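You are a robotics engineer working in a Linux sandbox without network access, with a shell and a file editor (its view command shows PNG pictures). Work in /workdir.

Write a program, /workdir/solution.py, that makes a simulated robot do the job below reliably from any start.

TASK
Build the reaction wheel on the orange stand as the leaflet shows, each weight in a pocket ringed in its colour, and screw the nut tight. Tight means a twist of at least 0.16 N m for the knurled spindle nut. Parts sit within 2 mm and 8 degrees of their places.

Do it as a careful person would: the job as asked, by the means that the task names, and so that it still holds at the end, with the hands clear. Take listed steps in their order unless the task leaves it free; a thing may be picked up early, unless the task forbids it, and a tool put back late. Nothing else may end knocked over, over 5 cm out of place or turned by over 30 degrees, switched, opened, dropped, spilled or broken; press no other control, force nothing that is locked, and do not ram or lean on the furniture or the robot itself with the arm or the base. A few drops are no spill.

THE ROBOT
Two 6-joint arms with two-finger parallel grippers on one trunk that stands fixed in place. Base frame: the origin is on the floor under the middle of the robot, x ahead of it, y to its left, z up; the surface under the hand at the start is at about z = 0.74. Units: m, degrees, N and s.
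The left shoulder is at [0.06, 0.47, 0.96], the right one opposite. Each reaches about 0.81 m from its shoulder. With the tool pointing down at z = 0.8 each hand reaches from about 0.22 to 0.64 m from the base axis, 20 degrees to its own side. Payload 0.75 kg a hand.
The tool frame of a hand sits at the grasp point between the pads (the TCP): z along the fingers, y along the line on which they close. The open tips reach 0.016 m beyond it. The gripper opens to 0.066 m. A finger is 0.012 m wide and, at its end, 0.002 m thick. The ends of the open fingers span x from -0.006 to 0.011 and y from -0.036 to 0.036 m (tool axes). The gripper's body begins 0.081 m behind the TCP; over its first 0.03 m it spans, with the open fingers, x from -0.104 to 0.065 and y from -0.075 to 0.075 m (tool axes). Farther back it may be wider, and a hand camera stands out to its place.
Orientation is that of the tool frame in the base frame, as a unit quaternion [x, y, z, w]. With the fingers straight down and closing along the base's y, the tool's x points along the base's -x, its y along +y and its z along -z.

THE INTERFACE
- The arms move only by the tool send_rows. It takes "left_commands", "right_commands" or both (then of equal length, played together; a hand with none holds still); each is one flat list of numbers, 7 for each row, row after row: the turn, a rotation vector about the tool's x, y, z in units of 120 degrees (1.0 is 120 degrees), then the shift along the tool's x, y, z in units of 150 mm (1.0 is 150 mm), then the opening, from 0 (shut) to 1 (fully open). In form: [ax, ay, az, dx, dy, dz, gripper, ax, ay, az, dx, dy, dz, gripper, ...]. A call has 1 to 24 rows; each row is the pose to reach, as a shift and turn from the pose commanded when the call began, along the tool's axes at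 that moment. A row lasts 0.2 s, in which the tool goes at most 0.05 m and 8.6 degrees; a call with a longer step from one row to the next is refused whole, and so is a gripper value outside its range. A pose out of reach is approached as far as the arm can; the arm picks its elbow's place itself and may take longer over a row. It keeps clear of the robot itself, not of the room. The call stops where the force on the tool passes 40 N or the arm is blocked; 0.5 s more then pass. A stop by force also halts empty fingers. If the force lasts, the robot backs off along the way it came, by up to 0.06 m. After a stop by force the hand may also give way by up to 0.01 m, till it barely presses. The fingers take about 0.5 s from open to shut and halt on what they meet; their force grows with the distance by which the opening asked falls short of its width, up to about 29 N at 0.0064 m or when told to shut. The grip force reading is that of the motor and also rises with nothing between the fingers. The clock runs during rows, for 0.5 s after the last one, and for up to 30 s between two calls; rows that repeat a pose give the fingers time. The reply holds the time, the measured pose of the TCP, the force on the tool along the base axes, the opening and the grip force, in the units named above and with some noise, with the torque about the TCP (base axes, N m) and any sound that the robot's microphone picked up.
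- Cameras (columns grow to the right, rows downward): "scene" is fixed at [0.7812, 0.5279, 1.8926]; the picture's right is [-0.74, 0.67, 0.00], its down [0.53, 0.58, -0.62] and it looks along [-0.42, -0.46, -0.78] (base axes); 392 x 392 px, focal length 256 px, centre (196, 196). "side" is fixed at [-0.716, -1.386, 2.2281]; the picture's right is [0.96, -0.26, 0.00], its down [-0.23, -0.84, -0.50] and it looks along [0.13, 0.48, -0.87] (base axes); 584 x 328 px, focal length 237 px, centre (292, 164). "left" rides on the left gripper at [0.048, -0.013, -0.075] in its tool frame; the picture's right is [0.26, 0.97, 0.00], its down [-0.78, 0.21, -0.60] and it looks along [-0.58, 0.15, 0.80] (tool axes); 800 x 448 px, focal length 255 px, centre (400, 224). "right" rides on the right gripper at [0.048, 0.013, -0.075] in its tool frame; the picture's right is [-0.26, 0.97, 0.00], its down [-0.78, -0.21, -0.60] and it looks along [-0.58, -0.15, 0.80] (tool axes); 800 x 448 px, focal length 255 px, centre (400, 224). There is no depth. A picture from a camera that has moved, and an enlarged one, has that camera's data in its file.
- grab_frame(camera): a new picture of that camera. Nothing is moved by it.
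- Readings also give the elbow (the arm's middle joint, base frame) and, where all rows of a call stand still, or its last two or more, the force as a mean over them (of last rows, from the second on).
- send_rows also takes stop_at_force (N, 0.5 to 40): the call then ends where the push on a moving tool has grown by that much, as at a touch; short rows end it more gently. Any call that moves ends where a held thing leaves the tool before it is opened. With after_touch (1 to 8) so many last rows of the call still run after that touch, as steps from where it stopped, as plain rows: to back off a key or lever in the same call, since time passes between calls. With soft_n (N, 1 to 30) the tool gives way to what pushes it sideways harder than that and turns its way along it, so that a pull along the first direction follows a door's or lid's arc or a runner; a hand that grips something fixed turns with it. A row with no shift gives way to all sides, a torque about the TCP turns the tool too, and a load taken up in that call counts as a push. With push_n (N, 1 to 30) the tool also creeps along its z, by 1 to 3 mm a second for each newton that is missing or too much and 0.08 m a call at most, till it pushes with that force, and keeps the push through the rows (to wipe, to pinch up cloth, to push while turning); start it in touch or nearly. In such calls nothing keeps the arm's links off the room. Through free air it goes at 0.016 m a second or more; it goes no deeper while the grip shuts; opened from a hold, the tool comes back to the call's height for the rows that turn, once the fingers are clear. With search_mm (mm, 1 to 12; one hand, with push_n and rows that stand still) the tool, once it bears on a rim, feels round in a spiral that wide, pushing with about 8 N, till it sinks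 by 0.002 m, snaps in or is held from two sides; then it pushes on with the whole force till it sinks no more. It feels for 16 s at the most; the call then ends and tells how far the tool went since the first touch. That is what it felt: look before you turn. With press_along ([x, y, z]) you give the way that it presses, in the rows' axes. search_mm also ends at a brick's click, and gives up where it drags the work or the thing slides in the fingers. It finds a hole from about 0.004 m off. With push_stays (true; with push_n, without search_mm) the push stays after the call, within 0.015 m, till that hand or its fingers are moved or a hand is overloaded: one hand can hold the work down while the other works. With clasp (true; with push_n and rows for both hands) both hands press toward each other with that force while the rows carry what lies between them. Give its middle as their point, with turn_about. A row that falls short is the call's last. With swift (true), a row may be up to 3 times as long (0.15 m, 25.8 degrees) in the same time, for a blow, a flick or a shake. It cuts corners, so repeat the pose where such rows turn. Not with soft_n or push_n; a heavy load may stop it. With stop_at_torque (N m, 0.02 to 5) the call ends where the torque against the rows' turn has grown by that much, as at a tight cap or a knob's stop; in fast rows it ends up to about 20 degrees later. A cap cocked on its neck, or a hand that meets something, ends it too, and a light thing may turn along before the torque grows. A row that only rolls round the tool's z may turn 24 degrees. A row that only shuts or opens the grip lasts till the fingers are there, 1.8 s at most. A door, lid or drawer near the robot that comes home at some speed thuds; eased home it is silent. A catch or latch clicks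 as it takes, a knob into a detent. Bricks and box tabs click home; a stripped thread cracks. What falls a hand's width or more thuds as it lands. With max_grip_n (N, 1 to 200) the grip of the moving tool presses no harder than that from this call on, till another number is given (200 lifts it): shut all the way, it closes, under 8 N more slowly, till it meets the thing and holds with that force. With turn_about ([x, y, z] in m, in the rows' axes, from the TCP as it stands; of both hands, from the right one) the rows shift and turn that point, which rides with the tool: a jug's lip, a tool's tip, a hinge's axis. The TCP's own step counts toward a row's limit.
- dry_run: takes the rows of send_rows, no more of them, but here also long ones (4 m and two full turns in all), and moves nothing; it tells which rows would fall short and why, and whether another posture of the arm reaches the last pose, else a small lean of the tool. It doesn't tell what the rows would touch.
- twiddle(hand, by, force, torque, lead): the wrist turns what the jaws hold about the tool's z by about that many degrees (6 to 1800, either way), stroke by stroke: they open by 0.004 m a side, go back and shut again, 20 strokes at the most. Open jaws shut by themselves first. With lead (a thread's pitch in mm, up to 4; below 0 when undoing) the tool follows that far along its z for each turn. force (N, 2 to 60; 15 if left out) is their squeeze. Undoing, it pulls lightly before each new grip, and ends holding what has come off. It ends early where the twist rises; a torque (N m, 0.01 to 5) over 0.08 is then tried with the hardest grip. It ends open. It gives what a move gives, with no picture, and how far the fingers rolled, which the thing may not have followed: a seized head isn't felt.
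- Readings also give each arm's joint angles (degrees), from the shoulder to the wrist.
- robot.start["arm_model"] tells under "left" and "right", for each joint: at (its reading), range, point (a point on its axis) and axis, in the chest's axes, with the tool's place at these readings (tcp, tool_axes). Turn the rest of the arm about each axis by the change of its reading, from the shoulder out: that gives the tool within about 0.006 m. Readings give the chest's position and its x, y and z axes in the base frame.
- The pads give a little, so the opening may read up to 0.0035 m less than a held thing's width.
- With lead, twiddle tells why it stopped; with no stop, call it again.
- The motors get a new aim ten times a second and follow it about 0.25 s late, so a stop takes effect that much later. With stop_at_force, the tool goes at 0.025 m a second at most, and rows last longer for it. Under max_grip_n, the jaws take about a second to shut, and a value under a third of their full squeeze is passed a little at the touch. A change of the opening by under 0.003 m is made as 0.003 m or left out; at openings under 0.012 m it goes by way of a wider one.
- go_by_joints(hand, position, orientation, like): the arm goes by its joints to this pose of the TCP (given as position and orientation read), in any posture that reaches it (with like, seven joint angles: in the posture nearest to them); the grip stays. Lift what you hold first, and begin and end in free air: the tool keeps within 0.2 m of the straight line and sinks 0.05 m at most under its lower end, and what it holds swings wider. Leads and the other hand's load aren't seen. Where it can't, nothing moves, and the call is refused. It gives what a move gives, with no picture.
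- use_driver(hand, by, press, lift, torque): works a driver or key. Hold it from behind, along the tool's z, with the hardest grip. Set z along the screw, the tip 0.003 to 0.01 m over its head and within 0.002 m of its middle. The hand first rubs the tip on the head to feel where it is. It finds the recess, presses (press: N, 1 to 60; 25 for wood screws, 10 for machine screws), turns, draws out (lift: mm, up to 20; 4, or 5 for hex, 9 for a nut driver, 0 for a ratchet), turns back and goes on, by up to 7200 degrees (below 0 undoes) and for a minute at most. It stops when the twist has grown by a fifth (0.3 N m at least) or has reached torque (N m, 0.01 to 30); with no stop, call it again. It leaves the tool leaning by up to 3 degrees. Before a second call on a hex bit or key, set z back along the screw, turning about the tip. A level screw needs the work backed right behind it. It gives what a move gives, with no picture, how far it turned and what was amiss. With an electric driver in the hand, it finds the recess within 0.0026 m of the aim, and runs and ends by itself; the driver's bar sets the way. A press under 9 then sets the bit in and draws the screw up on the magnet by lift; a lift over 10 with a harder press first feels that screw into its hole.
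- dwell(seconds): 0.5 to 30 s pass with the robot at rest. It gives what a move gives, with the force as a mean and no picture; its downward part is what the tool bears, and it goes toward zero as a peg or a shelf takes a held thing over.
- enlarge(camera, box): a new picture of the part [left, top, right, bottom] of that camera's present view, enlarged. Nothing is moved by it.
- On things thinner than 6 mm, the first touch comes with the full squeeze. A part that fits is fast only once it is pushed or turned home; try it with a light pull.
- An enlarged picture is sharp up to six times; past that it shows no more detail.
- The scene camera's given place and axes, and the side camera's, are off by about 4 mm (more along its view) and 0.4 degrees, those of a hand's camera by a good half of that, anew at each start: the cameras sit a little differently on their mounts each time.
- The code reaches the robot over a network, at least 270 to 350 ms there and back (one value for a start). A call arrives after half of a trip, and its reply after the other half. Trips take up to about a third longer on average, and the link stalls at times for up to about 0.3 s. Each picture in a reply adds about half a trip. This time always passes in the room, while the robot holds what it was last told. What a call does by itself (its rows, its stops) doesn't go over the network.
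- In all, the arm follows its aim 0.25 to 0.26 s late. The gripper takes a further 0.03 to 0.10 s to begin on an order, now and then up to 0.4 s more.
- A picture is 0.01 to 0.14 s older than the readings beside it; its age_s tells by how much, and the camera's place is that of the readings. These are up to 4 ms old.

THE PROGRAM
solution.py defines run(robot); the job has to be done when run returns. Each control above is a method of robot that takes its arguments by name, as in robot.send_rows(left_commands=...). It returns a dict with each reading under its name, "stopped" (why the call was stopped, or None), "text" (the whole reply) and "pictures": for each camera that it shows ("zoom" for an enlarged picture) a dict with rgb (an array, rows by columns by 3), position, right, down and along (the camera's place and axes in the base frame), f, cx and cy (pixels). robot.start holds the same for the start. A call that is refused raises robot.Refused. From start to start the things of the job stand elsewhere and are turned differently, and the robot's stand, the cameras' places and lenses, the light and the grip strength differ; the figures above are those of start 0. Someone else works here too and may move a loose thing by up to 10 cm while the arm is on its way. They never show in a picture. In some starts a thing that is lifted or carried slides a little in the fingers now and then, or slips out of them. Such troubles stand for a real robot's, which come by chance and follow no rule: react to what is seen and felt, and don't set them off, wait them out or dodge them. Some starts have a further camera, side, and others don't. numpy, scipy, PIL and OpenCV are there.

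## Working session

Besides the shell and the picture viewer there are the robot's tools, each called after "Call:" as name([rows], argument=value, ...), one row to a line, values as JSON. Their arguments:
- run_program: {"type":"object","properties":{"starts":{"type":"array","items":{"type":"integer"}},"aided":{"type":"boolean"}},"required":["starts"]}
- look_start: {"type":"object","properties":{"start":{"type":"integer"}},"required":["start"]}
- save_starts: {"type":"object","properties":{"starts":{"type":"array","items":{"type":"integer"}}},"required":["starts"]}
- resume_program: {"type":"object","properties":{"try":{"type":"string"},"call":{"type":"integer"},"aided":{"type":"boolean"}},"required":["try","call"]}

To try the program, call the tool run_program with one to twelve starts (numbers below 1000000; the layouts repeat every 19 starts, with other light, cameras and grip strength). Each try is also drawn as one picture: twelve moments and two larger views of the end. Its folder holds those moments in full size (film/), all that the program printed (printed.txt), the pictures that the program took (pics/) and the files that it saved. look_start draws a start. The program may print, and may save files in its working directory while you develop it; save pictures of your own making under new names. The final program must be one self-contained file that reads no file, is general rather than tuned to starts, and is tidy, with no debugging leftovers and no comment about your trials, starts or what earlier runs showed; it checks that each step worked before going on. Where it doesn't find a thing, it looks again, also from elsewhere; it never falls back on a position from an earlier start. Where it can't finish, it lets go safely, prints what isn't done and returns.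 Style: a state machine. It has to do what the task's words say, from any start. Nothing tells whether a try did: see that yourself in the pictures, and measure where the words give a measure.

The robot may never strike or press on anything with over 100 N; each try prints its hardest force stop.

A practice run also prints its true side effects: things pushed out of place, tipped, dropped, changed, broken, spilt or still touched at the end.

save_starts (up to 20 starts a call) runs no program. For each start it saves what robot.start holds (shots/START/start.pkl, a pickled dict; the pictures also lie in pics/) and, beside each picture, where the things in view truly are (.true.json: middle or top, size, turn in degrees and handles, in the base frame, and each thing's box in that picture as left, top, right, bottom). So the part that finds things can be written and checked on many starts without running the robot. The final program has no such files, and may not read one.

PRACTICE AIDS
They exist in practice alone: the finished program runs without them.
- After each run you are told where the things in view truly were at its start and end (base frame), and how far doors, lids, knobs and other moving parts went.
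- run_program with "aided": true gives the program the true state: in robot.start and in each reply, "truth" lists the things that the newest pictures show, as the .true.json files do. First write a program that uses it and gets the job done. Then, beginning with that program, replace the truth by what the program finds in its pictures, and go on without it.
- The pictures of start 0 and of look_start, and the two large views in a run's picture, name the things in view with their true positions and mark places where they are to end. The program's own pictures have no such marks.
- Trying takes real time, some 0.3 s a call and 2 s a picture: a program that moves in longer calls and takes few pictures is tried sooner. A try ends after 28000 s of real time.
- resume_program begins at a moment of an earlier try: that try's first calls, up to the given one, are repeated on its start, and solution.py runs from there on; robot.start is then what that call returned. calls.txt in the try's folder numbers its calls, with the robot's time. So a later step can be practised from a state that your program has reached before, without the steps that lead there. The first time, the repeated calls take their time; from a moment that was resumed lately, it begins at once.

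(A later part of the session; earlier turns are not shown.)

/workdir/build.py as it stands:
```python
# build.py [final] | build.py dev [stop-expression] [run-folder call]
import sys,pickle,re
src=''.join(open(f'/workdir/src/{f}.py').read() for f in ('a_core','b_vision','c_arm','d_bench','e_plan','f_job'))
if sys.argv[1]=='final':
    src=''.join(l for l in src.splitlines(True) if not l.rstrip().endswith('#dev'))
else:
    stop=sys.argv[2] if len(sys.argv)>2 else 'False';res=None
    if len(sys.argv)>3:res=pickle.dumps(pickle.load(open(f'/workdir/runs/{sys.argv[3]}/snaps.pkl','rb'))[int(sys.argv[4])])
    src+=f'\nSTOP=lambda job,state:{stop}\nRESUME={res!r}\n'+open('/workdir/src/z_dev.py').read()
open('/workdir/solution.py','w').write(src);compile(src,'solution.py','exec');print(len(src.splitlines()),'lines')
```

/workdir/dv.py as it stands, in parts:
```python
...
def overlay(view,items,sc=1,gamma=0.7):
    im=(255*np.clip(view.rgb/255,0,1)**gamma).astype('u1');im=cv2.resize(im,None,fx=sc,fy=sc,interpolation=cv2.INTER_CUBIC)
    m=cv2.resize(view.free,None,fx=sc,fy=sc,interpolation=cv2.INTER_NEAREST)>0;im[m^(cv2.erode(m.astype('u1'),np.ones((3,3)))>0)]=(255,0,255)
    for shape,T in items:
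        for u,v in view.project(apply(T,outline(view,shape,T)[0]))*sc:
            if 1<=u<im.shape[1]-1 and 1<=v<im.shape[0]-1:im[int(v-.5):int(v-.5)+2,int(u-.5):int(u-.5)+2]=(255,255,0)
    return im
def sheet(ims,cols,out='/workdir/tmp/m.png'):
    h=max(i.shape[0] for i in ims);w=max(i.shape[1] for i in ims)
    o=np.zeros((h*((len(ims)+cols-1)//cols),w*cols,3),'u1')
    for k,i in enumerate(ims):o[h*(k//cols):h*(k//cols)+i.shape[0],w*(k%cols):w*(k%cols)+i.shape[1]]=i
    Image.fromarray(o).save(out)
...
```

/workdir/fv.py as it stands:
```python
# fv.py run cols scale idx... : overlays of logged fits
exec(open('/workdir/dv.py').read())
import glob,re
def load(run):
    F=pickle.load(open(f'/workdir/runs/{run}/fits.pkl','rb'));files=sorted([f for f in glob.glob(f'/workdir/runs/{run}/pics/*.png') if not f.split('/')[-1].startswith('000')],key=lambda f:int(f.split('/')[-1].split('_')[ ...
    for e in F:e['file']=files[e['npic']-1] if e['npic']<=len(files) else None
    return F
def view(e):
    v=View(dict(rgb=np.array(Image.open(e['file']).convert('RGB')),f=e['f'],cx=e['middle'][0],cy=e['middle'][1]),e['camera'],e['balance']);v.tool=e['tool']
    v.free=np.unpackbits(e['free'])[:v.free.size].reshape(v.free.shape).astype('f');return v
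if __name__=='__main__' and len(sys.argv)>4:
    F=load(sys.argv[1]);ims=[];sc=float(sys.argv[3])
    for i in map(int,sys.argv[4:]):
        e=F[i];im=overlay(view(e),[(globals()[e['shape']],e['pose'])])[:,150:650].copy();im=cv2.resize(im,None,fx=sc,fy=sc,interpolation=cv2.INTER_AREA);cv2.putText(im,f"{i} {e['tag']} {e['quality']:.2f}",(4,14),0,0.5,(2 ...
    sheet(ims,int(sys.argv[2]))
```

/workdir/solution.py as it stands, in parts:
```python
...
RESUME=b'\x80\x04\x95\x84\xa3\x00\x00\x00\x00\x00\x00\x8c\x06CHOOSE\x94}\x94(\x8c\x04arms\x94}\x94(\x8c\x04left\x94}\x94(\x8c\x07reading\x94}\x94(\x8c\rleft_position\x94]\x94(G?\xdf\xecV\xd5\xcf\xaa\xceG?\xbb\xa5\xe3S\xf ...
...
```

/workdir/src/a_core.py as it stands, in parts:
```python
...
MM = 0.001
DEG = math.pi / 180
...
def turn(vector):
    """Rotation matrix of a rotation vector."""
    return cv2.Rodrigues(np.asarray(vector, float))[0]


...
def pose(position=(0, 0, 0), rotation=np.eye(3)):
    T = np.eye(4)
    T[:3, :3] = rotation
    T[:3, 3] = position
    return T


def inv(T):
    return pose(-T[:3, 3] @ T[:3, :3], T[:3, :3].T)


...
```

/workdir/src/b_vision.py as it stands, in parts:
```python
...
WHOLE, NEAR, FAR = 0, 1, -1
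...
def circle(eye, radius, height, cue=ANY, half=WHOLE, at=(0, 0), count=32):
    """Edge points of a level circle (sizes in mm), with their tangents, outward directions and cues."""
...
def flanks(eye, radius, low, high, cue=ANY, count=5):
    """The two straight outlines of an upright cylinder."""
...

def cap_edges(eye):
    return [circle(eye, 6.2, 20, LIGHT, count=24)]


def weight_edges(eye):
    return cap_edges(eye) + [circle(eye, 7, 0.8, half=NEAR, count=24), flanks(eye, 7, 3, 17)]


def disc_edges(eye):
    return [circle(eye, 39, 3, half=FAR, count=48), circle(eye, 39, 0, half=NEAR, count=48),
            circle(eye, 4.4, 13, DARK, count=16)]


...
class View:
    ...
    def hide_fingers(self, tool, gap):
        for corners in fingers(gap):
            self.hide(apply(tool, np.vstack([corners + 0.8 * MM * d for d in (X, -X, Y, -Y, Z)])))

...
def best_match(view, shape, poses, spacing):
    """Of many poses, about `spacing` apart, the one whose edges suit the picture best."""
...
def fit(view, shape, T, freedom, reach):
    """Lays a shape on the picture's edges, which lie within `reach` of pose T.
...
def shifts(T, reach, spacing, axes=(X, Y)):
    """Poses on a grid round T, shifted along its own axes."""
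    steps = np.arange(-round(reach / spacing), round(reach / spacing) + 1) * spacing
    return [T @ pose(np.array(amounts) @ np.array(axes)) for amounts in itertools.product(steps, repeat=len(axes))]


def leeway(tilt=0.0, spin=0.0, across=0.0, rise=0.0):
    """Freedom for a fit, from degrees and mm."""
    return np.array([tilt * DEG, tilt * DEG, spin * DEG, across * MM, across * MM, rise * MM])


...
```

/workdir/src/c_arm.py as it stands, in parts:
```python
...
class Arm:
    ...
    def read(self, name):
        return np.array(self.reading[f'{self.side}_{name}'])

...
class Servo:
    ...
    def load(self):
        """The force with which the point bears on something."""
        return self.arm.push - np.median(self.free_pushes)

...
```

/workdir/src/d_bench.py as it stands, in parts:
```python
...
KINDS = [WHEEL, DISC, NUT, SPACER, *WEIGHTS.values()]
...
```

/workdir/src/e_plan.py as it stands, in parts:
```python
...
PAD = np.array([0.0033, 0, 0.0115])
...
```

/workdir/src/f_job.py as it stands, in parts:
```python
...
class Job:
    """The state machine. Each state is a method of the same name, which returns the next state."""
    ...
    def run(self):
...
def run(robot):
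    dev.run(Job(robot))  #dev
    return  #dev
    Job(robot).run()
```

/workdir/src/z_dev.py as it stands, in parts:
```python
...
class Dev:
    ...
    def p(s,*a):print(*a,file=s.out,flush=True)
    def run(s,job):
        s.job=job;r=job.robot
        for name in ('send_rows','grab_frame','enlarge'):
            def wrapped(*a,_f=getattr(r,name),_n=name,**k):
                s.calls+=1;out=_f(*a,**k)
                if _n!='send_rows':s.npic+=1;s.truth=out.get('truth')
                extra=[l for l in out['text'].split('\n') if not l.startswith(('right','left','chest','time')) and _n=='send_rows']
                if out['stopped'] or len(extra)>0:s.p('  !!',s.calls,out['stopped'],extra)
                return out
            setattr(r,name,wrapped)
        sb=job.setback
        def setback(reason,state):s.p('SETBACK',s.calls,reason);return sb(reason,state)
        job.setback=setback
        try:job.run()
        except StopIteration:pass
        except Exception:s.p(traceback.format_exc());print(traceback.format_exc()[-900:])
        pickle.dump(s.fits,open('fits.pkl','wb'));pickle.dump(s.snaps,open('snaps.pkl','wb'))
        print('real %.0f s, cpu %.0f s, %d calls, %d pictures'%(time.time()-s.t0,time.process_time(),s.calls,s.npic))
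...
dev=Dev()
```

View /workdir/tmp/m.png

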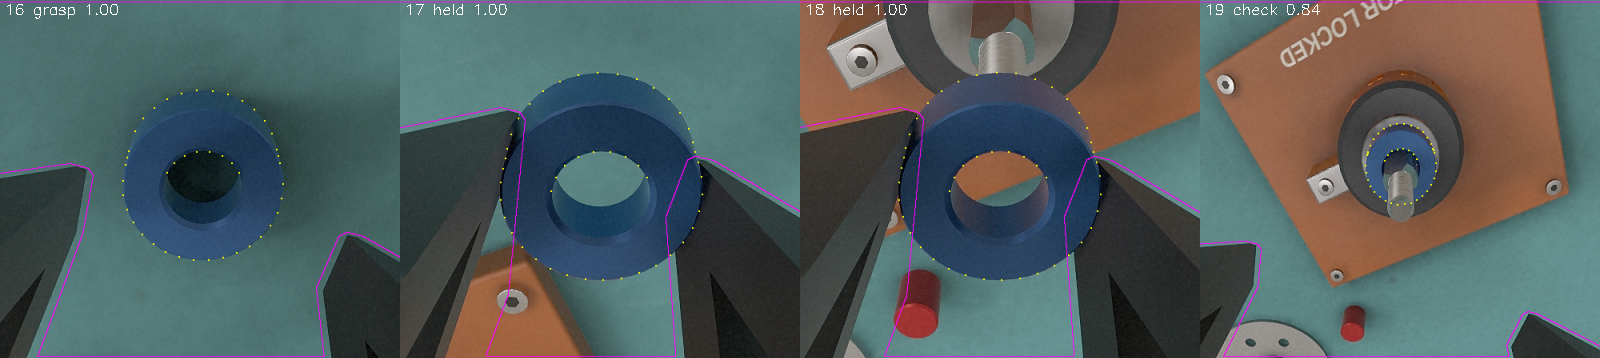

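Call:
resume_program(try="018_start0", call=117, aided=true)

```text
start 0: the program crashed; ended at 180 s after 0 calls; force stops 0; side effects: none; picture: runs/019_start0/film.png
truly, at the start (base frame, m): spacer ring middle [0.4, 0.207, 0.745], turned -93.0 degrees; pocketed reaction wheel middle [0.555, 0.369, 0.751], turned -61.0 degrees; brass rim weight middle [0.371, -0.063, 0.75], turned -86.0 degrees; steel rim weight middle [0.369, 0.055, 0.75], turned -113.0 degrees; aluminium rim weight middle [0.327, -0.113, 0.75], turned -63.0 degrees; steel rim weight middle [0.552, -0.109, 0.75], turned -74.0 degrees; brass rim weight middle [0.382, -0.005, 0.75], turned -55.0 degrees; steel rim weight middle [0.397, -0.145, 0.75], turned -106.0 degrees; steel rim weight middle [0.497, -0.061, 0.75], turned -85.0 degrees; clamp disc middle [0.589, -0.025, 0.746], turned -84.0 degrees; knurled spindle nut middle [0.513, 0.229, 0.747], turned -57.0 degrees
truly, at the end (base frame, m): spacer ring middle [0.493, 0.11, 0.789], turned -95.0 degrees; pocketed reaction wheel middle [0.555, 0.369, 0.751], turned -61.0 degrees; brass rim weight middle [0.371, -0.063, 0.75], turned -86.0 degrees; steel rim weight middle [0.369, 0.055, 0.75], turned -113.0 degrees; aluminium rim weight middle [0.327, -0.113, 0.75], turned -63.0 degrees; steel rim weight middle [0.552, -0.109, 0.75], turned -74.0 degrees; brass rim weight middle [0.382, -0.005, 0.75], turned -55.0 degrees; steel rim weight middle [0.397, -0.145, 0.75], turned -106.0 degrees; aluminium rim weight middle [0.573, 0.045, 0.75], turned -112.0 degrees; steel rim weight middle [0.497, -0.061, 0.75], turned -85.0 degrees; clamp disc middle [0.589, -0.025, 0.746], turned -84.0 degrees; knurled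 spindle nut middle [0.513, 0.229, 0.747], turned -57.0 degrees; leaflet middle [0.773, 0.233, 0.873], turned -95.0 degrees
Traceback (most recent call last):
  File "solution.py", line 1347, in run
    dev.run(Job(robot))  #dev
            ~~~^^^^^^^
  File "solution.py", line 904, in __init__
    self.arms = {side: Arm(robot, side) for side in SHOULDER}
                       ~~~^^^^^^^^^^^^^
  File "solution.py", line 414, in __init__
    picture = robot.start['pictures'][side]
              ~~~~~~~~~~~~~~~~~~~~~~~^^^^^^
KeyError: 'left'
```

```bash
cd /workdir && cat runs/019_start0/calls.txt | tail -2; python3 - <<'E'
s=open('src/f_job.py').read()
s=s.replace("    dev.run(Job(robot))  #dev\n","    dev.run(robot)  #dev\n")
open('src/f_job.py','w').write(s)
s=open('src/z_dev.py').read()
s=s.replace("""    def run(s,job):
        s.job=job;r=job.robot
""","""    def run(s,r):
        s.calls=FROM
""")
s=s.replace("""        sb=job.setback
""","""        if RESUME is not None:
            a,b=r.grab_frame(camera='left'),r.grab_frame(camera='right');r.start=dict(b,pictures={**a['pictures'],**b['pictures']})
        s.job=job=Job(r)
        sb=job.setback
""")
open('src/z_dev.py','w').write(s)
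s=open('build.py').read()
s=s.replace("RESUME={res!r}\\n","RESUME={res!r}\\nFROM={int(sys.argv[4]) if res else 0}\\n")
open('build.py','w').write(s)
E
python3 build.py dev "job.setbacks>3" 018_start0 117
```

```text
116 179.8 s send_rows
117 180.1 s enlarge
1433 lines
```

Call:
resume_program(try="018_start0", call=117, aided=true)

```text
start 0: the program crashed; ended at 181 s after 2 calls; force stops 0; side effects: none; picture: runs/020_start0/film.png
truly, at the start (base frame, m): spacer ring middle [0.4, 0.207, 0.745], turned -93.0 degrees; pocketed reaction wheel middle [0.555, 0.369, 0.751], turned -61.0 degrees; brass rim weight middle [0.371, -0.063, 0.75], turned -86.0 degrees; steel rim weight middle [0.369, 0.055, 0.75], turned -113.0 degrees; aluminium rim weight middle [0.327, -0.113, 0.75], turned -63.0 degrees; steel rim weight middle [0.552, -0.109, 0.75], turned -74.0 degrees; brass rim weight middle [0.382, -0.005, 0.75], turned -55.0 degrees; steel rim weight middle [0.397, -0.145, 0.75], turned -106.0 degrees; steel rim weight middle [0.497, -0.061, 0.75], turned -85.0 degrees; clamp disc middle [0.589, -0.025, 0.746], turned -84.0 degrees; knurled spindle nut middle [0.513, 0.229, 0.747], turned -57.0 degrees
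truly, at the end (base frame, m): spacer ring middle [0.493, 0.11, 0.789], turned -95.0 degrees; pocketed reaction wheel middle [0.555, 0.369, 0.751], turned -61.0 degrees; brass rim weight middle [0.371, -0.063, 0.75], turned -86.0 degrees; steel rim weight middle [0.369, 0.055, 0.75], turned -113.0 degrees; aluminium rim weight middle [0.327, -0.113, 0.75], turned -63.0 degrees; brass rim weight middle [0.382, -0.005, 0.75], turned -55.0 degrees; steel rim weight middle [0.397, -0.145, 0.75], turned -106.0 degrees; aluminium rim weight middle [0.573, 0.045, 0.75], turned -112.0 degrees; clamp disc middle [0.589, -0.025, 0.746], turned -84.0 degrees; knurled spindle nut middle [0.513, 0.229, 0.747], turned -57.0 degrees; leaflet middle [0.773, 0.233, 0.873], turned -95.0 degrees
Traceback (most recent call last):
  File "solution.py", line 1347, in run
    dev.run(robot)  #dev
    ~~~~~~~^^^^^^^
  File "solution.py", line 1374, in run
    s.job=job=Job(r)
              ~~~^^^
  File "solution.py", line 904, in __init__
    self.arms = {side: Arm(robot, side) for side in SHOULDER}
                       ~~~^^^^^^^^^^^^^
  File "solution.py", line 415, in __init__
    self.given_mount = self.mount = inv(self.read_pose) @ camera_of(picture)
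                                        ^^^^^^^^^^^^^^
  File "solution.py", line 426, in read_pose
    return pose(self.read('position'), Rotation.from_quat(self.read('orientation')).as_matrix())
                ~~~~~~~~~^^^^^^^^^^^^
  File "solution.py", line 422, in read
    return np.array(self.reading[f'{self.side}_{name}'])
                    ~~~~~~~~~~~~^^^^^^^^^^^^^^^^^^^^^^^
KeyError: 'left_position'
```

```bash
cd /workdir && python3 - <<'E'
s=open('src/z_dev.py').read()
s=s.replace("r.start=dict(b,pictures={**a['pictures'],**b['pictures']})","A=pickle.loads(RESUME)[1]['arms'];r.start=dict({**A['left']['reading'],**A['right']['reading']},pictures={**a['pictures'],**b['pictures']})")
open('src/z_dev.py','w').write(s)
import pickle
d=pickle.load(open('runs/018_start0/snaps.pkl','rb'))[117][1]
print(d['arms']['left']['reading'].keys(),d['arms']['right']['reading'].keys())
E
python3 build.py dev "job.setbacks>3" 018_start0 117
```

```text
dict_keys(['left_position', 'left_orientation', 'left_ft_force', 'left_wrist_torque', 'left_finger_gap', 'left_grip_force', 'left_joint angles', 'left_elbow', 'right_position', 'right_orientation', 'right_ft_force', 'right_wrist_torque', 'right_finger_gap', 'right_grip_force', 'right_joint angles', 'right_elbow', "left joints allow a turn about the tool's z of"]) dict_keys(['left_position', 'left_orientation', 'left_ft_force', 'left_wrist_torque', 'left_finger_gap', 'left_grip_force', 'left_joint angles', 'left_elbow', 'right_position', 'right_orientation', 'right_ft_force', 'right_wrist_torque', 'right_finger_gap', 'right_grip_force', 'right_joint angles', 'right_elbow', "right joints allow a turn about the tool's z of"])
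1433 lines
```

Call:
resume_program(try="018_start0", call=117, aided=true)

```text
start 0: the program ran to its end; ended at 799 s after 470 calls; force stops 0; side effects: none; picture: runs/021_start0/film.png
truly, at the start (base frame, m): spacer ring middle [0.4, 0.207, 0.745], turned -93.0 degrees; pocketed reaction wheel middle [0.555, 0.369, 0.751], turned -61.0 degrees; brass rim weight middle [0.371, -0.063, 0.75], turned -86.0 degrees; steel rim weight middle [0.369, 0.055, 0.75], turned -113.0 degrees; aluminium rim weight middle [0.327, -0.113, 0.75], turned -63.0 degrees; steel rim weight middle [0.552, -0.109, 0.75], turned -74.0 degrees; brass rim weight middle [0.382, -0.005, 0.75], turned -55.0 degrees; steel rim weight middle [0.397, -0.145, 0.75], turned -106.0 degrees; steel rim weight middle [0.497, -0.061, 0.75], turned -85.0 degrees; clamp disc middle [0.589, -0.025, 0.746], turned -84.0 degrees; knurled spindle nut middle [0.513, 0.229, 0.747], turned -57.0 degrees
truly, at the end (base frame, m): pocketed reaction wheel middle [0.492, 0.11, 0.805], turned -92.0 degrees; brass rim weight middle [0.493, 0.147, 0.807], turned -64.0 degrees; steel rim weight middle [0.467, 0.137, 0.807], turned -100.0 degrees; aluminium rim weight middle [0.455, 0.111, 0.807], turned -42.0 degrees; steel rim weight middle [0.465, 0.085, 0.807], turned -44.0 degrees; brass rim weight middle [0.317, 0.043, 0.75], turned -40.0 degrees; steel rim weight middle [0.519, 0.135, 0.807], turned -61.0 degrees; aluminium rim weight middle [0.529, 0.109, 0.807], turned -117.0 degrees; steel rim weight middle [0.517, 0.083, 0.807], turned -61.0 degrees; clamp disc middle [0.589, -0.025, 0.746], turned -84.0 degrees; knurled spindle nut middle [0.513, 0.229, 0.747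], turned -57.0 degrees; leaflet middle [0.773, 0.233, 0.873], turned -95.0 degrees
Setback: the brass weight is not between the fingers.
Setback: the steel weight is not where it was.
Setback: the steel weight is not on the stand.
Setback: the red weight is not on the stand.
real 428 s, cpu 19 s, 587 calls, 63 pictures
```

```bash
cd /workdir && grep -v '^    ' runs/021_start0/log.txt | grep -v '^== \(APPROACH\|GRASP\|CHOOSE\)' | cut -c1-170; head -2 runs/021_start0/calls.txt; tail -1 runs/021_start0/calls.txt; ls runs/021_start0/pics/*.png | wc -l
```

```text
  plan left wheel [555.7 369.8 740. ] cost 0.5 lean 0 joints [-10.3  45.9  75.3  -2.9  59.7   1.5] None
  #0 grasp wheel q 0.99 seen 0.80 off [-0.5 -0.3 -0. ] [-0.  0.  0.]
  #1 held wheel q 0.97 seen 0.66 foot [ 3.9 -0.1 26.8] change [-0.2 -0.1 -0.5] [ 0.1 -0.4  0.2] gap 0.0254 28.4
== MOUNT call 136 t203
  #2 held wheel q 0.98 seen 0.67 foot [ 3.9 -0.  26.9] change [-0.   0.   0.1] [-0.1  0.  -0. ] gap 0.0254 29.1
== CHECK call 166 t242
  #3 check wheel q 1.00 seen 0.99 off [-0.3  0.4  1. ] [-0.  -0.1 -0.2]
  plan left brass weight [381.9  -4.3 740. ] cost 0.2 lean 15 joints [-54.5  48.2  72.5  -3.2  45.2   1.6] None
  #4 grasp brass weight q 0.02 seen 0.93 off [-5.8 -6.1  0.1] [ 0.  0. -0.]
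SETBACK 175 the brass weight is not between the fingers
  plan left brass weight [371.1 -63.1 740. ] cost 0.2 lean 15 joints [-58.4  57.4  53.7  -3.2  54.7   1.6] None
  #5 grasp brass weight q 0.91 seen 1.00 off [-0.8  0.2  1.4] [-0. -0. -0.]
  #6 held brass weight q 0.84 seen 0.56 foot [ 8.6  0.  28.5] change [-0.3  0.   0.7] [-0.1  0.1  0. ] gap 0.0125 29.7
== MOUNT call 192 t273
  #7 held brass weight q 0.91 seen 0.50 foot [ 9.3 -0.3 25.2] change [ 0.7 -0.3 -3.3] [-0.5 -5.1  0.1] gap 0.0125 29.4
== CHECK call 217 t307
  #8 wheel wheel q 0.93 seen 1.00 off [-0.8 -0.1  0.3] [-0.  -0.  -1.4]
  #9 check brass weight q 0.92 seen 1.00 off [0.5 0.1 0.5] [ 1.  -2.5 -0. ]
  plan left steel weight [368.4  54.2 740. ] cost 0.2 lean 15 joints [-52.   39.2  90.7  -3.2  36.    1.7] None
  #10 grasp steel weight q 0.87 seen 1.00 off [-0.5  0.8  3.2] [-0. -0. -0.]
  #11 held steel weight q 1.00 seen 0.51 foot [ 7.4 -0.3 28.7] change [ 0.7 -0.3  0.9] [ 0.6 -0.2 -0.2] gap 0.0125 29.5
== MOUNT call 237 t330
  #12 held steel weight q 1.00 seen 0.51 foot [ 7.4 -0.3 28.6] change [ 0.1 -0.  -0.2] [ 0.1 -0.1 -0. ] gap 0.0125 29.0
== CHECK call 256 t353
  #13 wheel wheel q 0.95 seen 0.92 off [ 1. -0.  0.] [-0.  -0.   1.3]
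  #14 check steel weight q 1.00 seen 1.00 off [ 0.2 -0.1  1.4] [ 0.6 -0.9 -0. ]
  plan left red weight [ 327.6 -113.5  740. ] cost 1.7 lean 20 joints [-64.1  59.7  50.1  -3.3  51.    1.6] None
  #15 grasp red weight q 0.73 seen 1.00 off [-0.6  0.6  0.9] [ 0. -0. -0.]
  #16 held red weight q 0.82 seen 0.49 foot [ 7.6  0.1 27.2] change [-1.   0.1  1.1] [-0.1 -0.   0. ] gap 0.0125 28.5
== MOUNT call 273 t374
  #17 held red weight q 1.00 seen 0.49 foot [ 8. -0. 26.] change [ 0.4 -0.2 -1.2] [-0.1 -0.6  0. ] gap 0.0125 29.0
== CHECK call 296 t403
  #18 wheel wheel q 0.95 seen 0.86 off [-0.2 -0.1 -0.1] [-0.1  0.   0.1]
  #19 check red weight q 1.00 seen 1.00 off [ 0.4 -0.2  0.8] [-1.3 -0.4 -0. ]
  plan right steel weight [ 555.2 -110.   740. ] cost 100.1 lean 15 joints [35.  56.4 55.8  2.4 52.6  0.4] [384.1  22.3 740. ]
  #20 grasp steel weight q 0.77 seen 1.00 off [-5.2  0.4  1.3] [-0. -0. -0.]
  #21 held steel weight q 0.96 seen 0.56 foot [ 8.6  0.6 25.3] change [ 0.1  0.6 -2.3] [-0.4 -5.9  0.1] gap 0.0125 29.1
== SET_DOWN call 321 t410
  #22 held steel weight q 0.75 seen 0.53 foot [ 8.6  0.6 25.4] change [ 0. -0.  0.] [ 0.2  0.1 -0. ] gap 0.0125 29.0
  plan left steel weight [384.5  23.1 740. ] cost 0.2 lean 15 joints [-52.7  44.6  79.8  -3.2  41.5   1.6] None
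  #23 grasp steel weight q 0.89 seen 1.00 off [0.4 0.  2.1] [-0. -0. -0.]
  #24 held steel weight q 1.00 seen 0.42 foot [ 5.4 -0.1 26.6] change [ 0.  -0.1  0.3] [ 0.1 -0.3 -0. ] gap 0.0125 29.2
== MOUNT call 345 t471
  #25 held steel weight q 1.00 seen 0.42 foot [ 5.5 -0.2 26.4] change [ 0.1 -0.  -0.2] [ 0.  -0.1 -0. ] gap 0.0125 28.6
== CHECK call 360 t491
  #26 wheel wheel q 0.93 seen 0.79 off [-0.2  0.1 -0.1] [-0.   0.1  0.5]
  #27 check steel weight q 0.96 seen 1.00 off [ 0.4 -0.3  1.8] [-2.2 -0.9 -0. ]
  plan left steel weight [627.4 143.3 740. ] cost 15.9 lean 25 joints [-25.8  62.2  46.5 -15.8  49.6  31.1] None
SETBACK 365 the steel weight is not where it was
  plan right steel weight [495.5 -59.3 740. ] cost 100.1 lean 15 joints [42.3 53.1 62.6  2.3 49.2  0.6] [384.1  22.3 740. ]
  #28 grasp steel weight q 0.82 seen 1.00 off [-0.5 -1.6  1.3] [-0. -0. -0.]
  #29 held steel weight q 0.84 seen 0.56 foot [ 7.4  0.1 29. ] change [-0.5  0.1  0.5] [-0. -4.  0.] gap 0.0125 29.4
== SET_DOWN call 381 t502
  #30 held steel weight q 0.72 seen 0.56 foot [ 7.7  0.2 27.8] change [ 0.3  0.1 -1.2] [ 0.2 -0.5 -0. ] gap 0.0125 29.2
  plan left steel weight [386.1  24.9 740. ] cost 0.2 lean 15 joints [-52.4  44.5  80.   -3.2  41.4   1.6] None
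  #31 grasp steel weight q 0.82 seen 1.00 off [-0.2  0.2  2.1] [-0. -0. -0.]
  #32 held steel weight q 1.00 seen 0.51 foot [ 8.5 -0.1 27.6] change [ 0.3 -0.1  0.1] [-0.2 -0.3  0.1] gap 0.0125 28.9
== MOUNT call 412 t564
  #33 held steel weight q 0.95 seen 0.50 foot [ 8.9 -0.4 25.1] change [ 0.5 -0.3 -2.5] [-0.4 -4.9  0.1] gap 0.0125 29.1
== CHECK call 434 t592
  #34 wheel wheel q 0.92 seen 0.71 off [0.1 0.3 0. ] [0.  0.1 0.3]
  #35 check steel weight q 0.75 seen 1.00 off [ 0.3 -0.1 -0. ] [-1.1 -1.7 -0. ]
  plan right steel weight [ 398.3 -145.6  740. ] cost 100.2 lean 15 joints [ 42.6  32.2 104.7   2.3  27.9   0.8] [311.4 -30.9 740. ]
  #36 grasp steel weight q 0.87 seen 1.00 off [-3.   1.   1.1] [ 0. -0. -0.]
  #37 held steel weight q 0.86 seen 0.49 foot [ 6.4  0.1 25.6] change [ 0.6  0.1 -1.4] [ 0.5 -4.9 -0.1] gap 0.0125 28.9
== SET_DOWN call 454 t598
  #38 held steel weight q 0.78 seen 0.51 foot [ 5.9 -0.1 27.4] change [-0.5 -0.2  1.8] [-0.1  0.9  0. ] gap 0.0125 29.5
  plan left steel weight [311.2 -31.1 740. ] cost 0.2 lean 15 joints [-62.   45.7  77.4  -3.3  42.7   1.7] None
  #39 grasp steel weight q 0.91 seen 1.00 off [ 0.1 -0.3  1.8] [-0. -0. -0.]
  #40 held steel weight q 1.00 seen 0.49 foot [ 9.1  0.1 26.2] change [0.1 0.1 0.1] [-0.3 -0.4  0.1] gap 0.0125 29.4
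== MOUNT call 482 t658
  #41 held steel weight q 0.95 seen 0.48 foot [ 9.4 -0.2 24. ] change [ 0.4 -0.2 -2.2] [-0.5 -4.7  0.2] gap 0.0125 29.2
== CHECK call 506 t689
  #42 wheel wheel q 0.88 seen 0.67 off [-0.1  0.   0.3] [ 0.  -0.  -3.6]
  #43 check steel weight q 0.46 seen 1.00 off [-0.3 -0.2 -0.7] [-0.1 -0.9  0. ]
SETBACK 509 the steel weight is not on the stand
== RECOVER call 509 t692
  lost at [498.3 105.5 889.8] 0.066
  plan right red weight [571.8  46.4 740. ] cost 109.5 lean 45 joints [44.4 67.5 43.9  2.  23.5  0.8] [384.1  22.3 740. ]
  #44 grasp red weight q 0.71 seen 1.00 off [-0.1 -2.1  0. ] [-0.  0. -0.]
  #45 held red weight q 0.92 seen 0.53 foot [14.5 -0.1 23. ] change [-0.4 -0.1 -0.4] [ 0.2 -0.6 -0.2] gap 0.0125 28.9
== SET_DOWN call 530 t702
  #46 held red weight q 0.83 seen 0.51 foot [15.6  0.6 18. ] change [ 1.1  0.7 -5. ] [  0.1 -11.9  -0.1] gap 0.0125 28.9
  plan left red weight [385.8  22.5 740. ] cost 0.2 lean 15 joints [-52.6  44.8  79.4  -3.2  41.7   1.6] None
  #47 grasp red weight q 0.67 seen 1.00 off [-0.9  0.6  1.4] [-0. -0. -0.]
  #48 held red weight q 0.84 seen 0.42 foot [ 4.5  0.1 27.9] change [-1.1  0.1  0.9] [ 0.   0.2 -0. ] gap 0.0125 29.1
== MOUNT call 560 t766
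  #49 held red weight q 0.84 seen 0.42 foot [ 4.5  0.1 27.9] change [ 0. -0.  0.] [-0.   0.1  0. ] gap 0.0125 29.1
== CHECK call 585 t797
  #50 wheel wheel q 0.84 seen 0.64 off [-0.2 -0.5 -0.2] [0.  0.  1.6]
  #51 check red weight q 0.38 seen 1.00 off [ 0.3  0.5 -1.6] [ 0.2 -0.9 -0. ]
SETBACK 587 the red weight is not on the stand
== RECOVER call 587 t799
1 1.2 s send_rows
2 4.0 s send_rows
587 799.0 s enlarge
64
```

```bash
cd /workdir && ls runs/021_start0/pics/*.png | head -4; python3 fv.py 021_start0 4 0.9 4 5 6 7 21 22 32 33 43 45 46 51
```

```text
runs/021_start0/pics/144_zoom.png
runs/021_start0/pics/145_left.png
runs/021_start0/pics/146_right.png
runs/021_start0/pics/148_left.png
```

View /workdir/tmp/m.png

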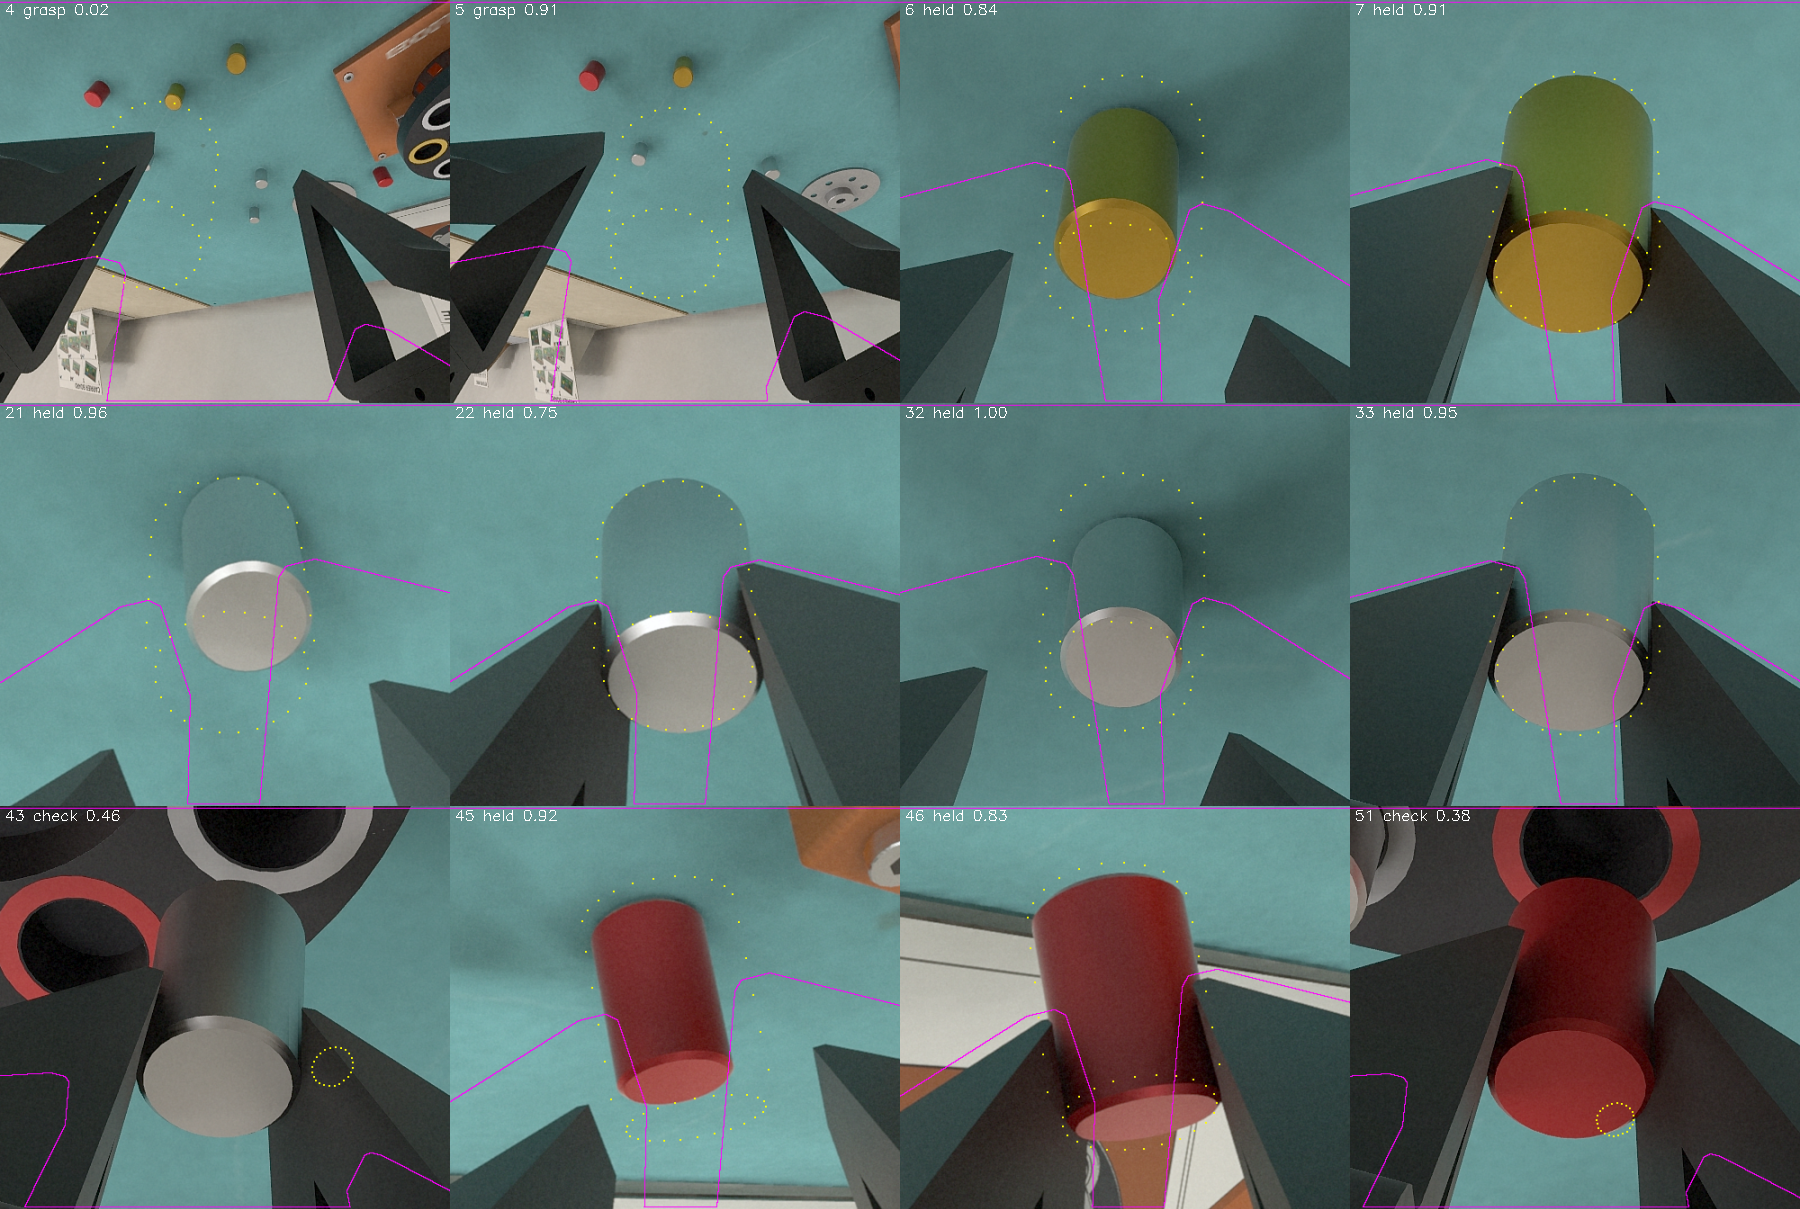

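```bash
cd /workdir && python3 - <<'E'
s=open('fv.py').read()
s=s.replace("    for e in F:e['file']","    if not glob.glob(f'/workdir/runs/{run}/pics/000*'):files=files[1:]\n    for e in F:e['file']")
open('fv.py','w').write(s)
E
python3 fv.py 021_start0 4 0.9 4 5 6 7 21 22 32 33 43 45 46 51
```

```text
(no output)
```

View /workdir/tmp/m.png

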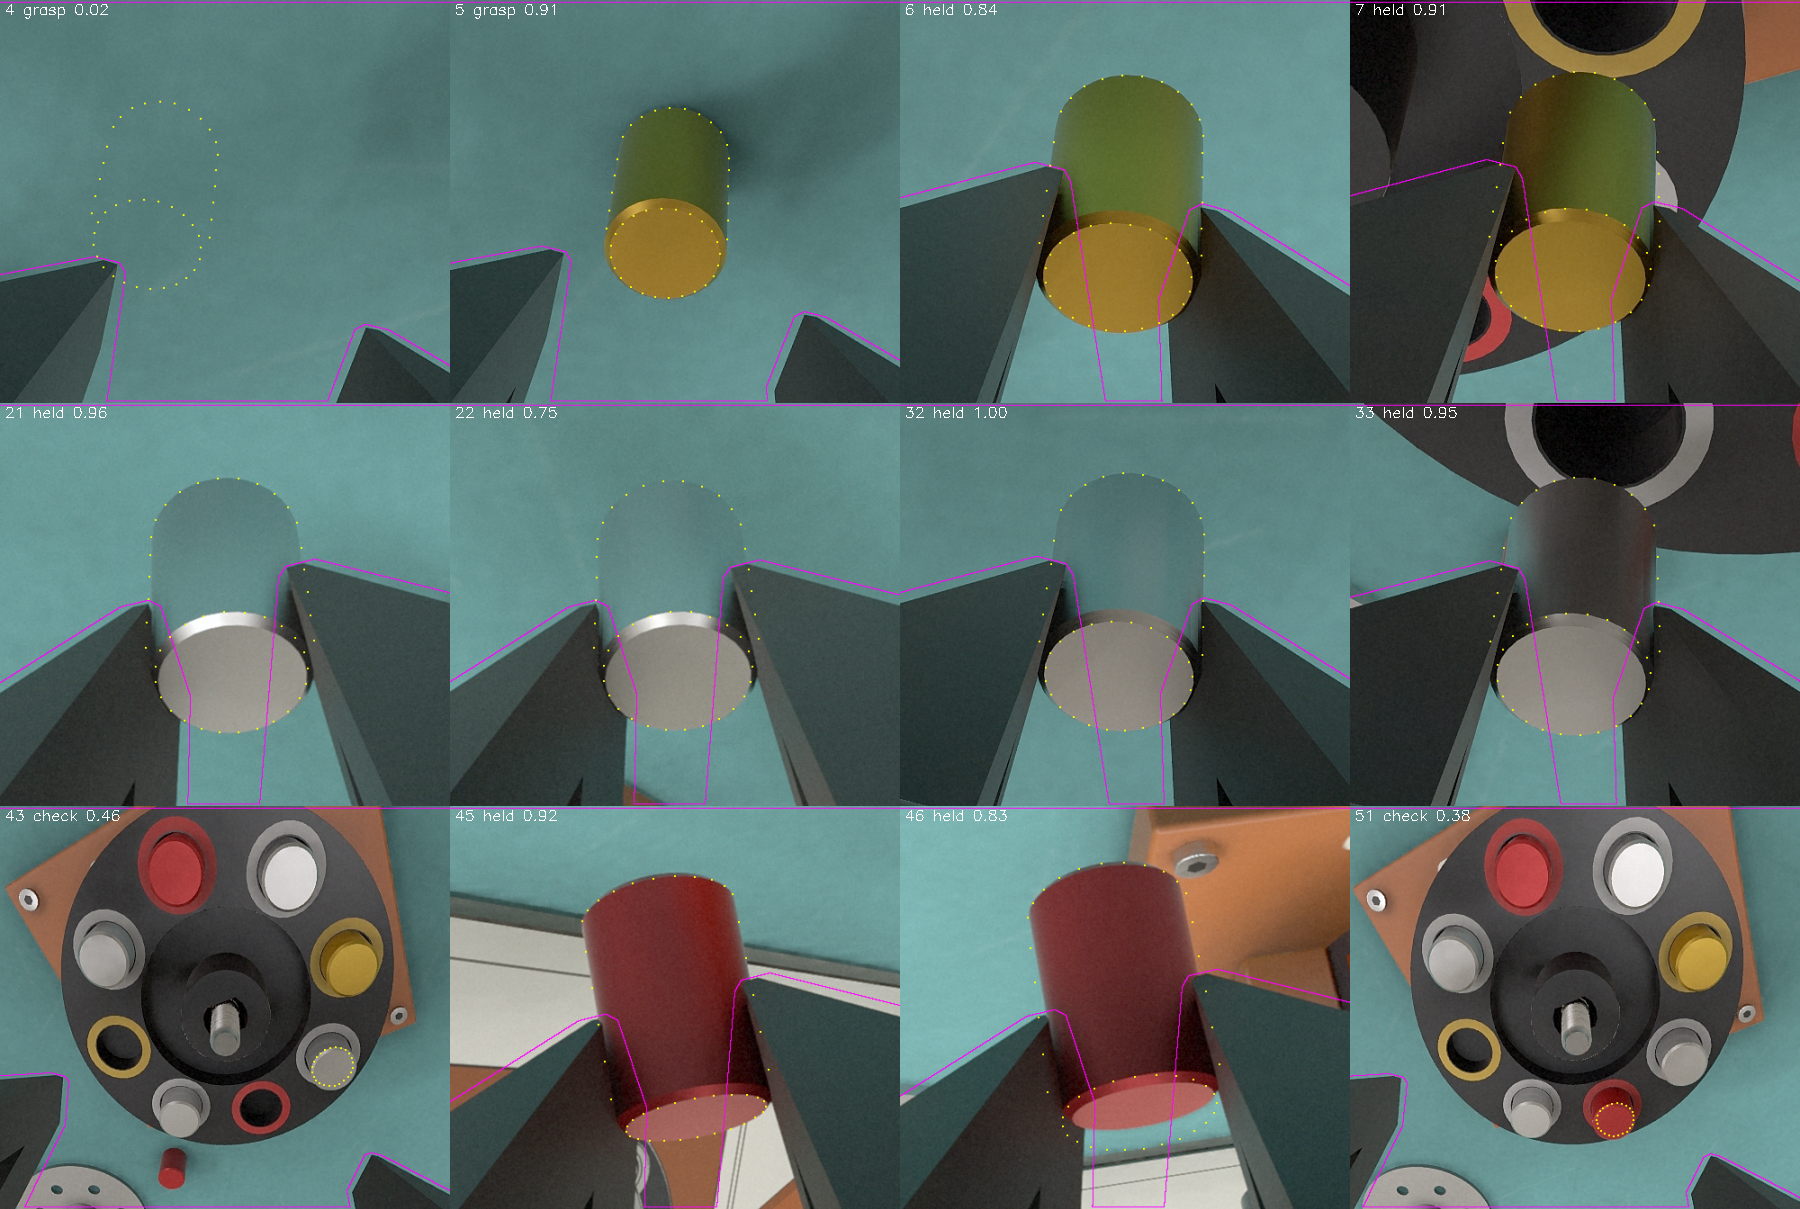

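```bash
cd /workdir && python3 - <<'E'
s=open('src/b_vision.py').read()
a=s.index('def cap_edges');b=s.index('def disc_edges')
s=s[:a]+'''def cap_edges(eye):
    return [circle(eye, 6.2, 20), circle(eye, 7, 19.2, half=NEAR), flanks(eye, 7, 11, 17, count=3)]


def weight_edges(eye):
    return cap_edges(eye) + [circle(eye, 7, 0.8, half=NEAR), flanks(eye, 7, 3, 9, count=3)]


'''+s[b:]
open('src/b_vision.py','w').write(s)
E
cat > t1.py <<'E'
exec(open('/workdir/fv.py').read().split("if __name__")[0]);exec(open('/workdir/src/e_plan.py').read())
F=load('021_start0');K={k.name:k for k in KINDS};ims=[]
for i,e in enumerate(F):
    if e['tag']!='held' or 'weight' not in e['kind']:continue
    v=view(e);v.free[2:-2,2:-2]=1;v.hide_fingers(v.tool,0.014+2.5*MM);kind=K[e['kind']]
    held=inv(v.tool)@e['pose'];out=[]
    for reach in (3*MM,6*MM):
        pivots = [pose(PAD, turn(Y * angle * DEG)) @ pose(-PAD) for angle in np.linspace(-4, 4, 9) * reach / MM]
        poses = [T @ pivot @ held for T in shifts(v.tool, reach, reach / 6, (X, Z)) for pivot in pivots]
        rough = best_match(v, kind.shape, poses, max(reach / 6, 0.6 * MM))
        seen = fit(v, kind.shape, rough, leeway(8, 0, 3, 3) * [0.1, 1, 1, 1, 0.3, 1], 1.0 * MM)
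        h=inv(v.tool)@seen.pose;out+=[h[:3,3]/MM,'%.1f'%(math.degrees(math.atan2(h[0,2],-h[2,2]))),'q%.2f'%seen.quality]
    print(i,e['kind'][:5],*out,'s%.2f'%seen.seen)
    im=overlay(v,[(kind.shape,seen.pose)])[:,250:550].copy();cv2.putText(im,str(i),(4,14),0,0.5,(255,255,255),1);ims.append(im)
sheet(ims[:18],6)
E
python3 t1.py
```

```text
6 brass [ 8.91 -0.09 27.51] -14.9 q0.98 [ 8.91 -0.09 27.51] -14.9 q0.98 s0.76
7 brass [ 8.98 -0.09 27.34] -15.0 q0.91 [ 8.98 -0.09 27.35] -15.0 q0.91 s0.75
11 steel [ 7.41 -0.34 28.7 ] -14.8 q1.00 [ 7.41 -0.34 28.7 ] -14.8 q1.00 s0.72
12 steel [ 7.49 -0.35 28.47] -14.6 q0.96 [ 7.48 -0.35 28.47] -14.6 q0.96 s0.72
16 red w [ 7.82  0.01 26.35] -19.6 q0.98 [ 7.82  0.01 26.35] -19.6 q0.98 s0.68
17 red w [ 7.96 -0.03 26.04] -19.5 q0.92 [ 7.96 -0.03 26.04] -19.5 q0.92 s0.68
21 steel [ 8.21  0.47 27.72] -14.5 q0.98 [ 8.21  0.47 27.72] -14.5 q0.98 s0.79
22 steel [ 8.24  0.45 27.64] -14.4 q0.95 [ 8.24  0.45 27.64] -14.4 q0.95 s0.79
24 steel [ 5.37 -0.14 26.63] -14.6 q0.98 [ 5.37 -0.14 26.63] -14.6 q0.98 s0.67
25 steel [ 5.42 -0.19 26.55] -14.7 q1.00 [ 5.42 -0.19 26.55] -14.7 q1.00 s0.65
29 steel [ 7.86  0.16 28.43] -14.8 q0.93 [ 7.85  0.16 28.44] -14.8 q0.93 s0.79
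30 steel [ 7.88  0.16 28.39] -14.8 q0.95 [ 7.88  0.16 28.39] -14.8 q0.95 s0.79
32 steel [ 8.5  -0.09 27.57] -15.0 q0.96 [ 8.49 -0.08 27.58] -15.0 q0.96 s0.75
33 steel [ 8.47 -0.08 27.64] -15.0 q0.94 [ 8.47 -0.08 27.64] -15.0 q0.94 s0.75
37 steel [ 6.22 -0.02 27.15] -14.8 q1.00 [ 6.22 -0.01 27.14] -14.8 q0.98 s0.74
38 steel [ 6.2  -0.01 27.19] -14.8 q0.98 [ 6.2  -0.01 27.19] -14.8 q0.98 s0.75
40 steel [ 9.07  0.1  26.26] -15.2 q1.00 [ 9.07  0.1  26.26] -15.2 q1.00 s0.71
41 steel [ 9.07  0.1  26.3 ] -15.4 q0.92 [ 9.07  0.1  26.3 ] -15.4 q0.92 s0.71
45 red w [14.52 -0.06 22.98] -44.5 q0.88 [14.52 -0.06 22.98] -44.5 q0.88 s0.80
46 red w [16.07  0.69 17.65] -36.6 q0.80 [15.19  0.07 22.94] -44.4 q0.93 s0.77
48 red w [ 4.92 -0.12 26.58] -14.1 q0.96 [ 4.92 -0.12 26.58] -14.1 q0.96 s0.68
49 red w [ 4.97 -0.13 26.53] -14.2 q0.96 [ 4.97 -0.13 26.54] -14.2 q0.96 s0.68
```

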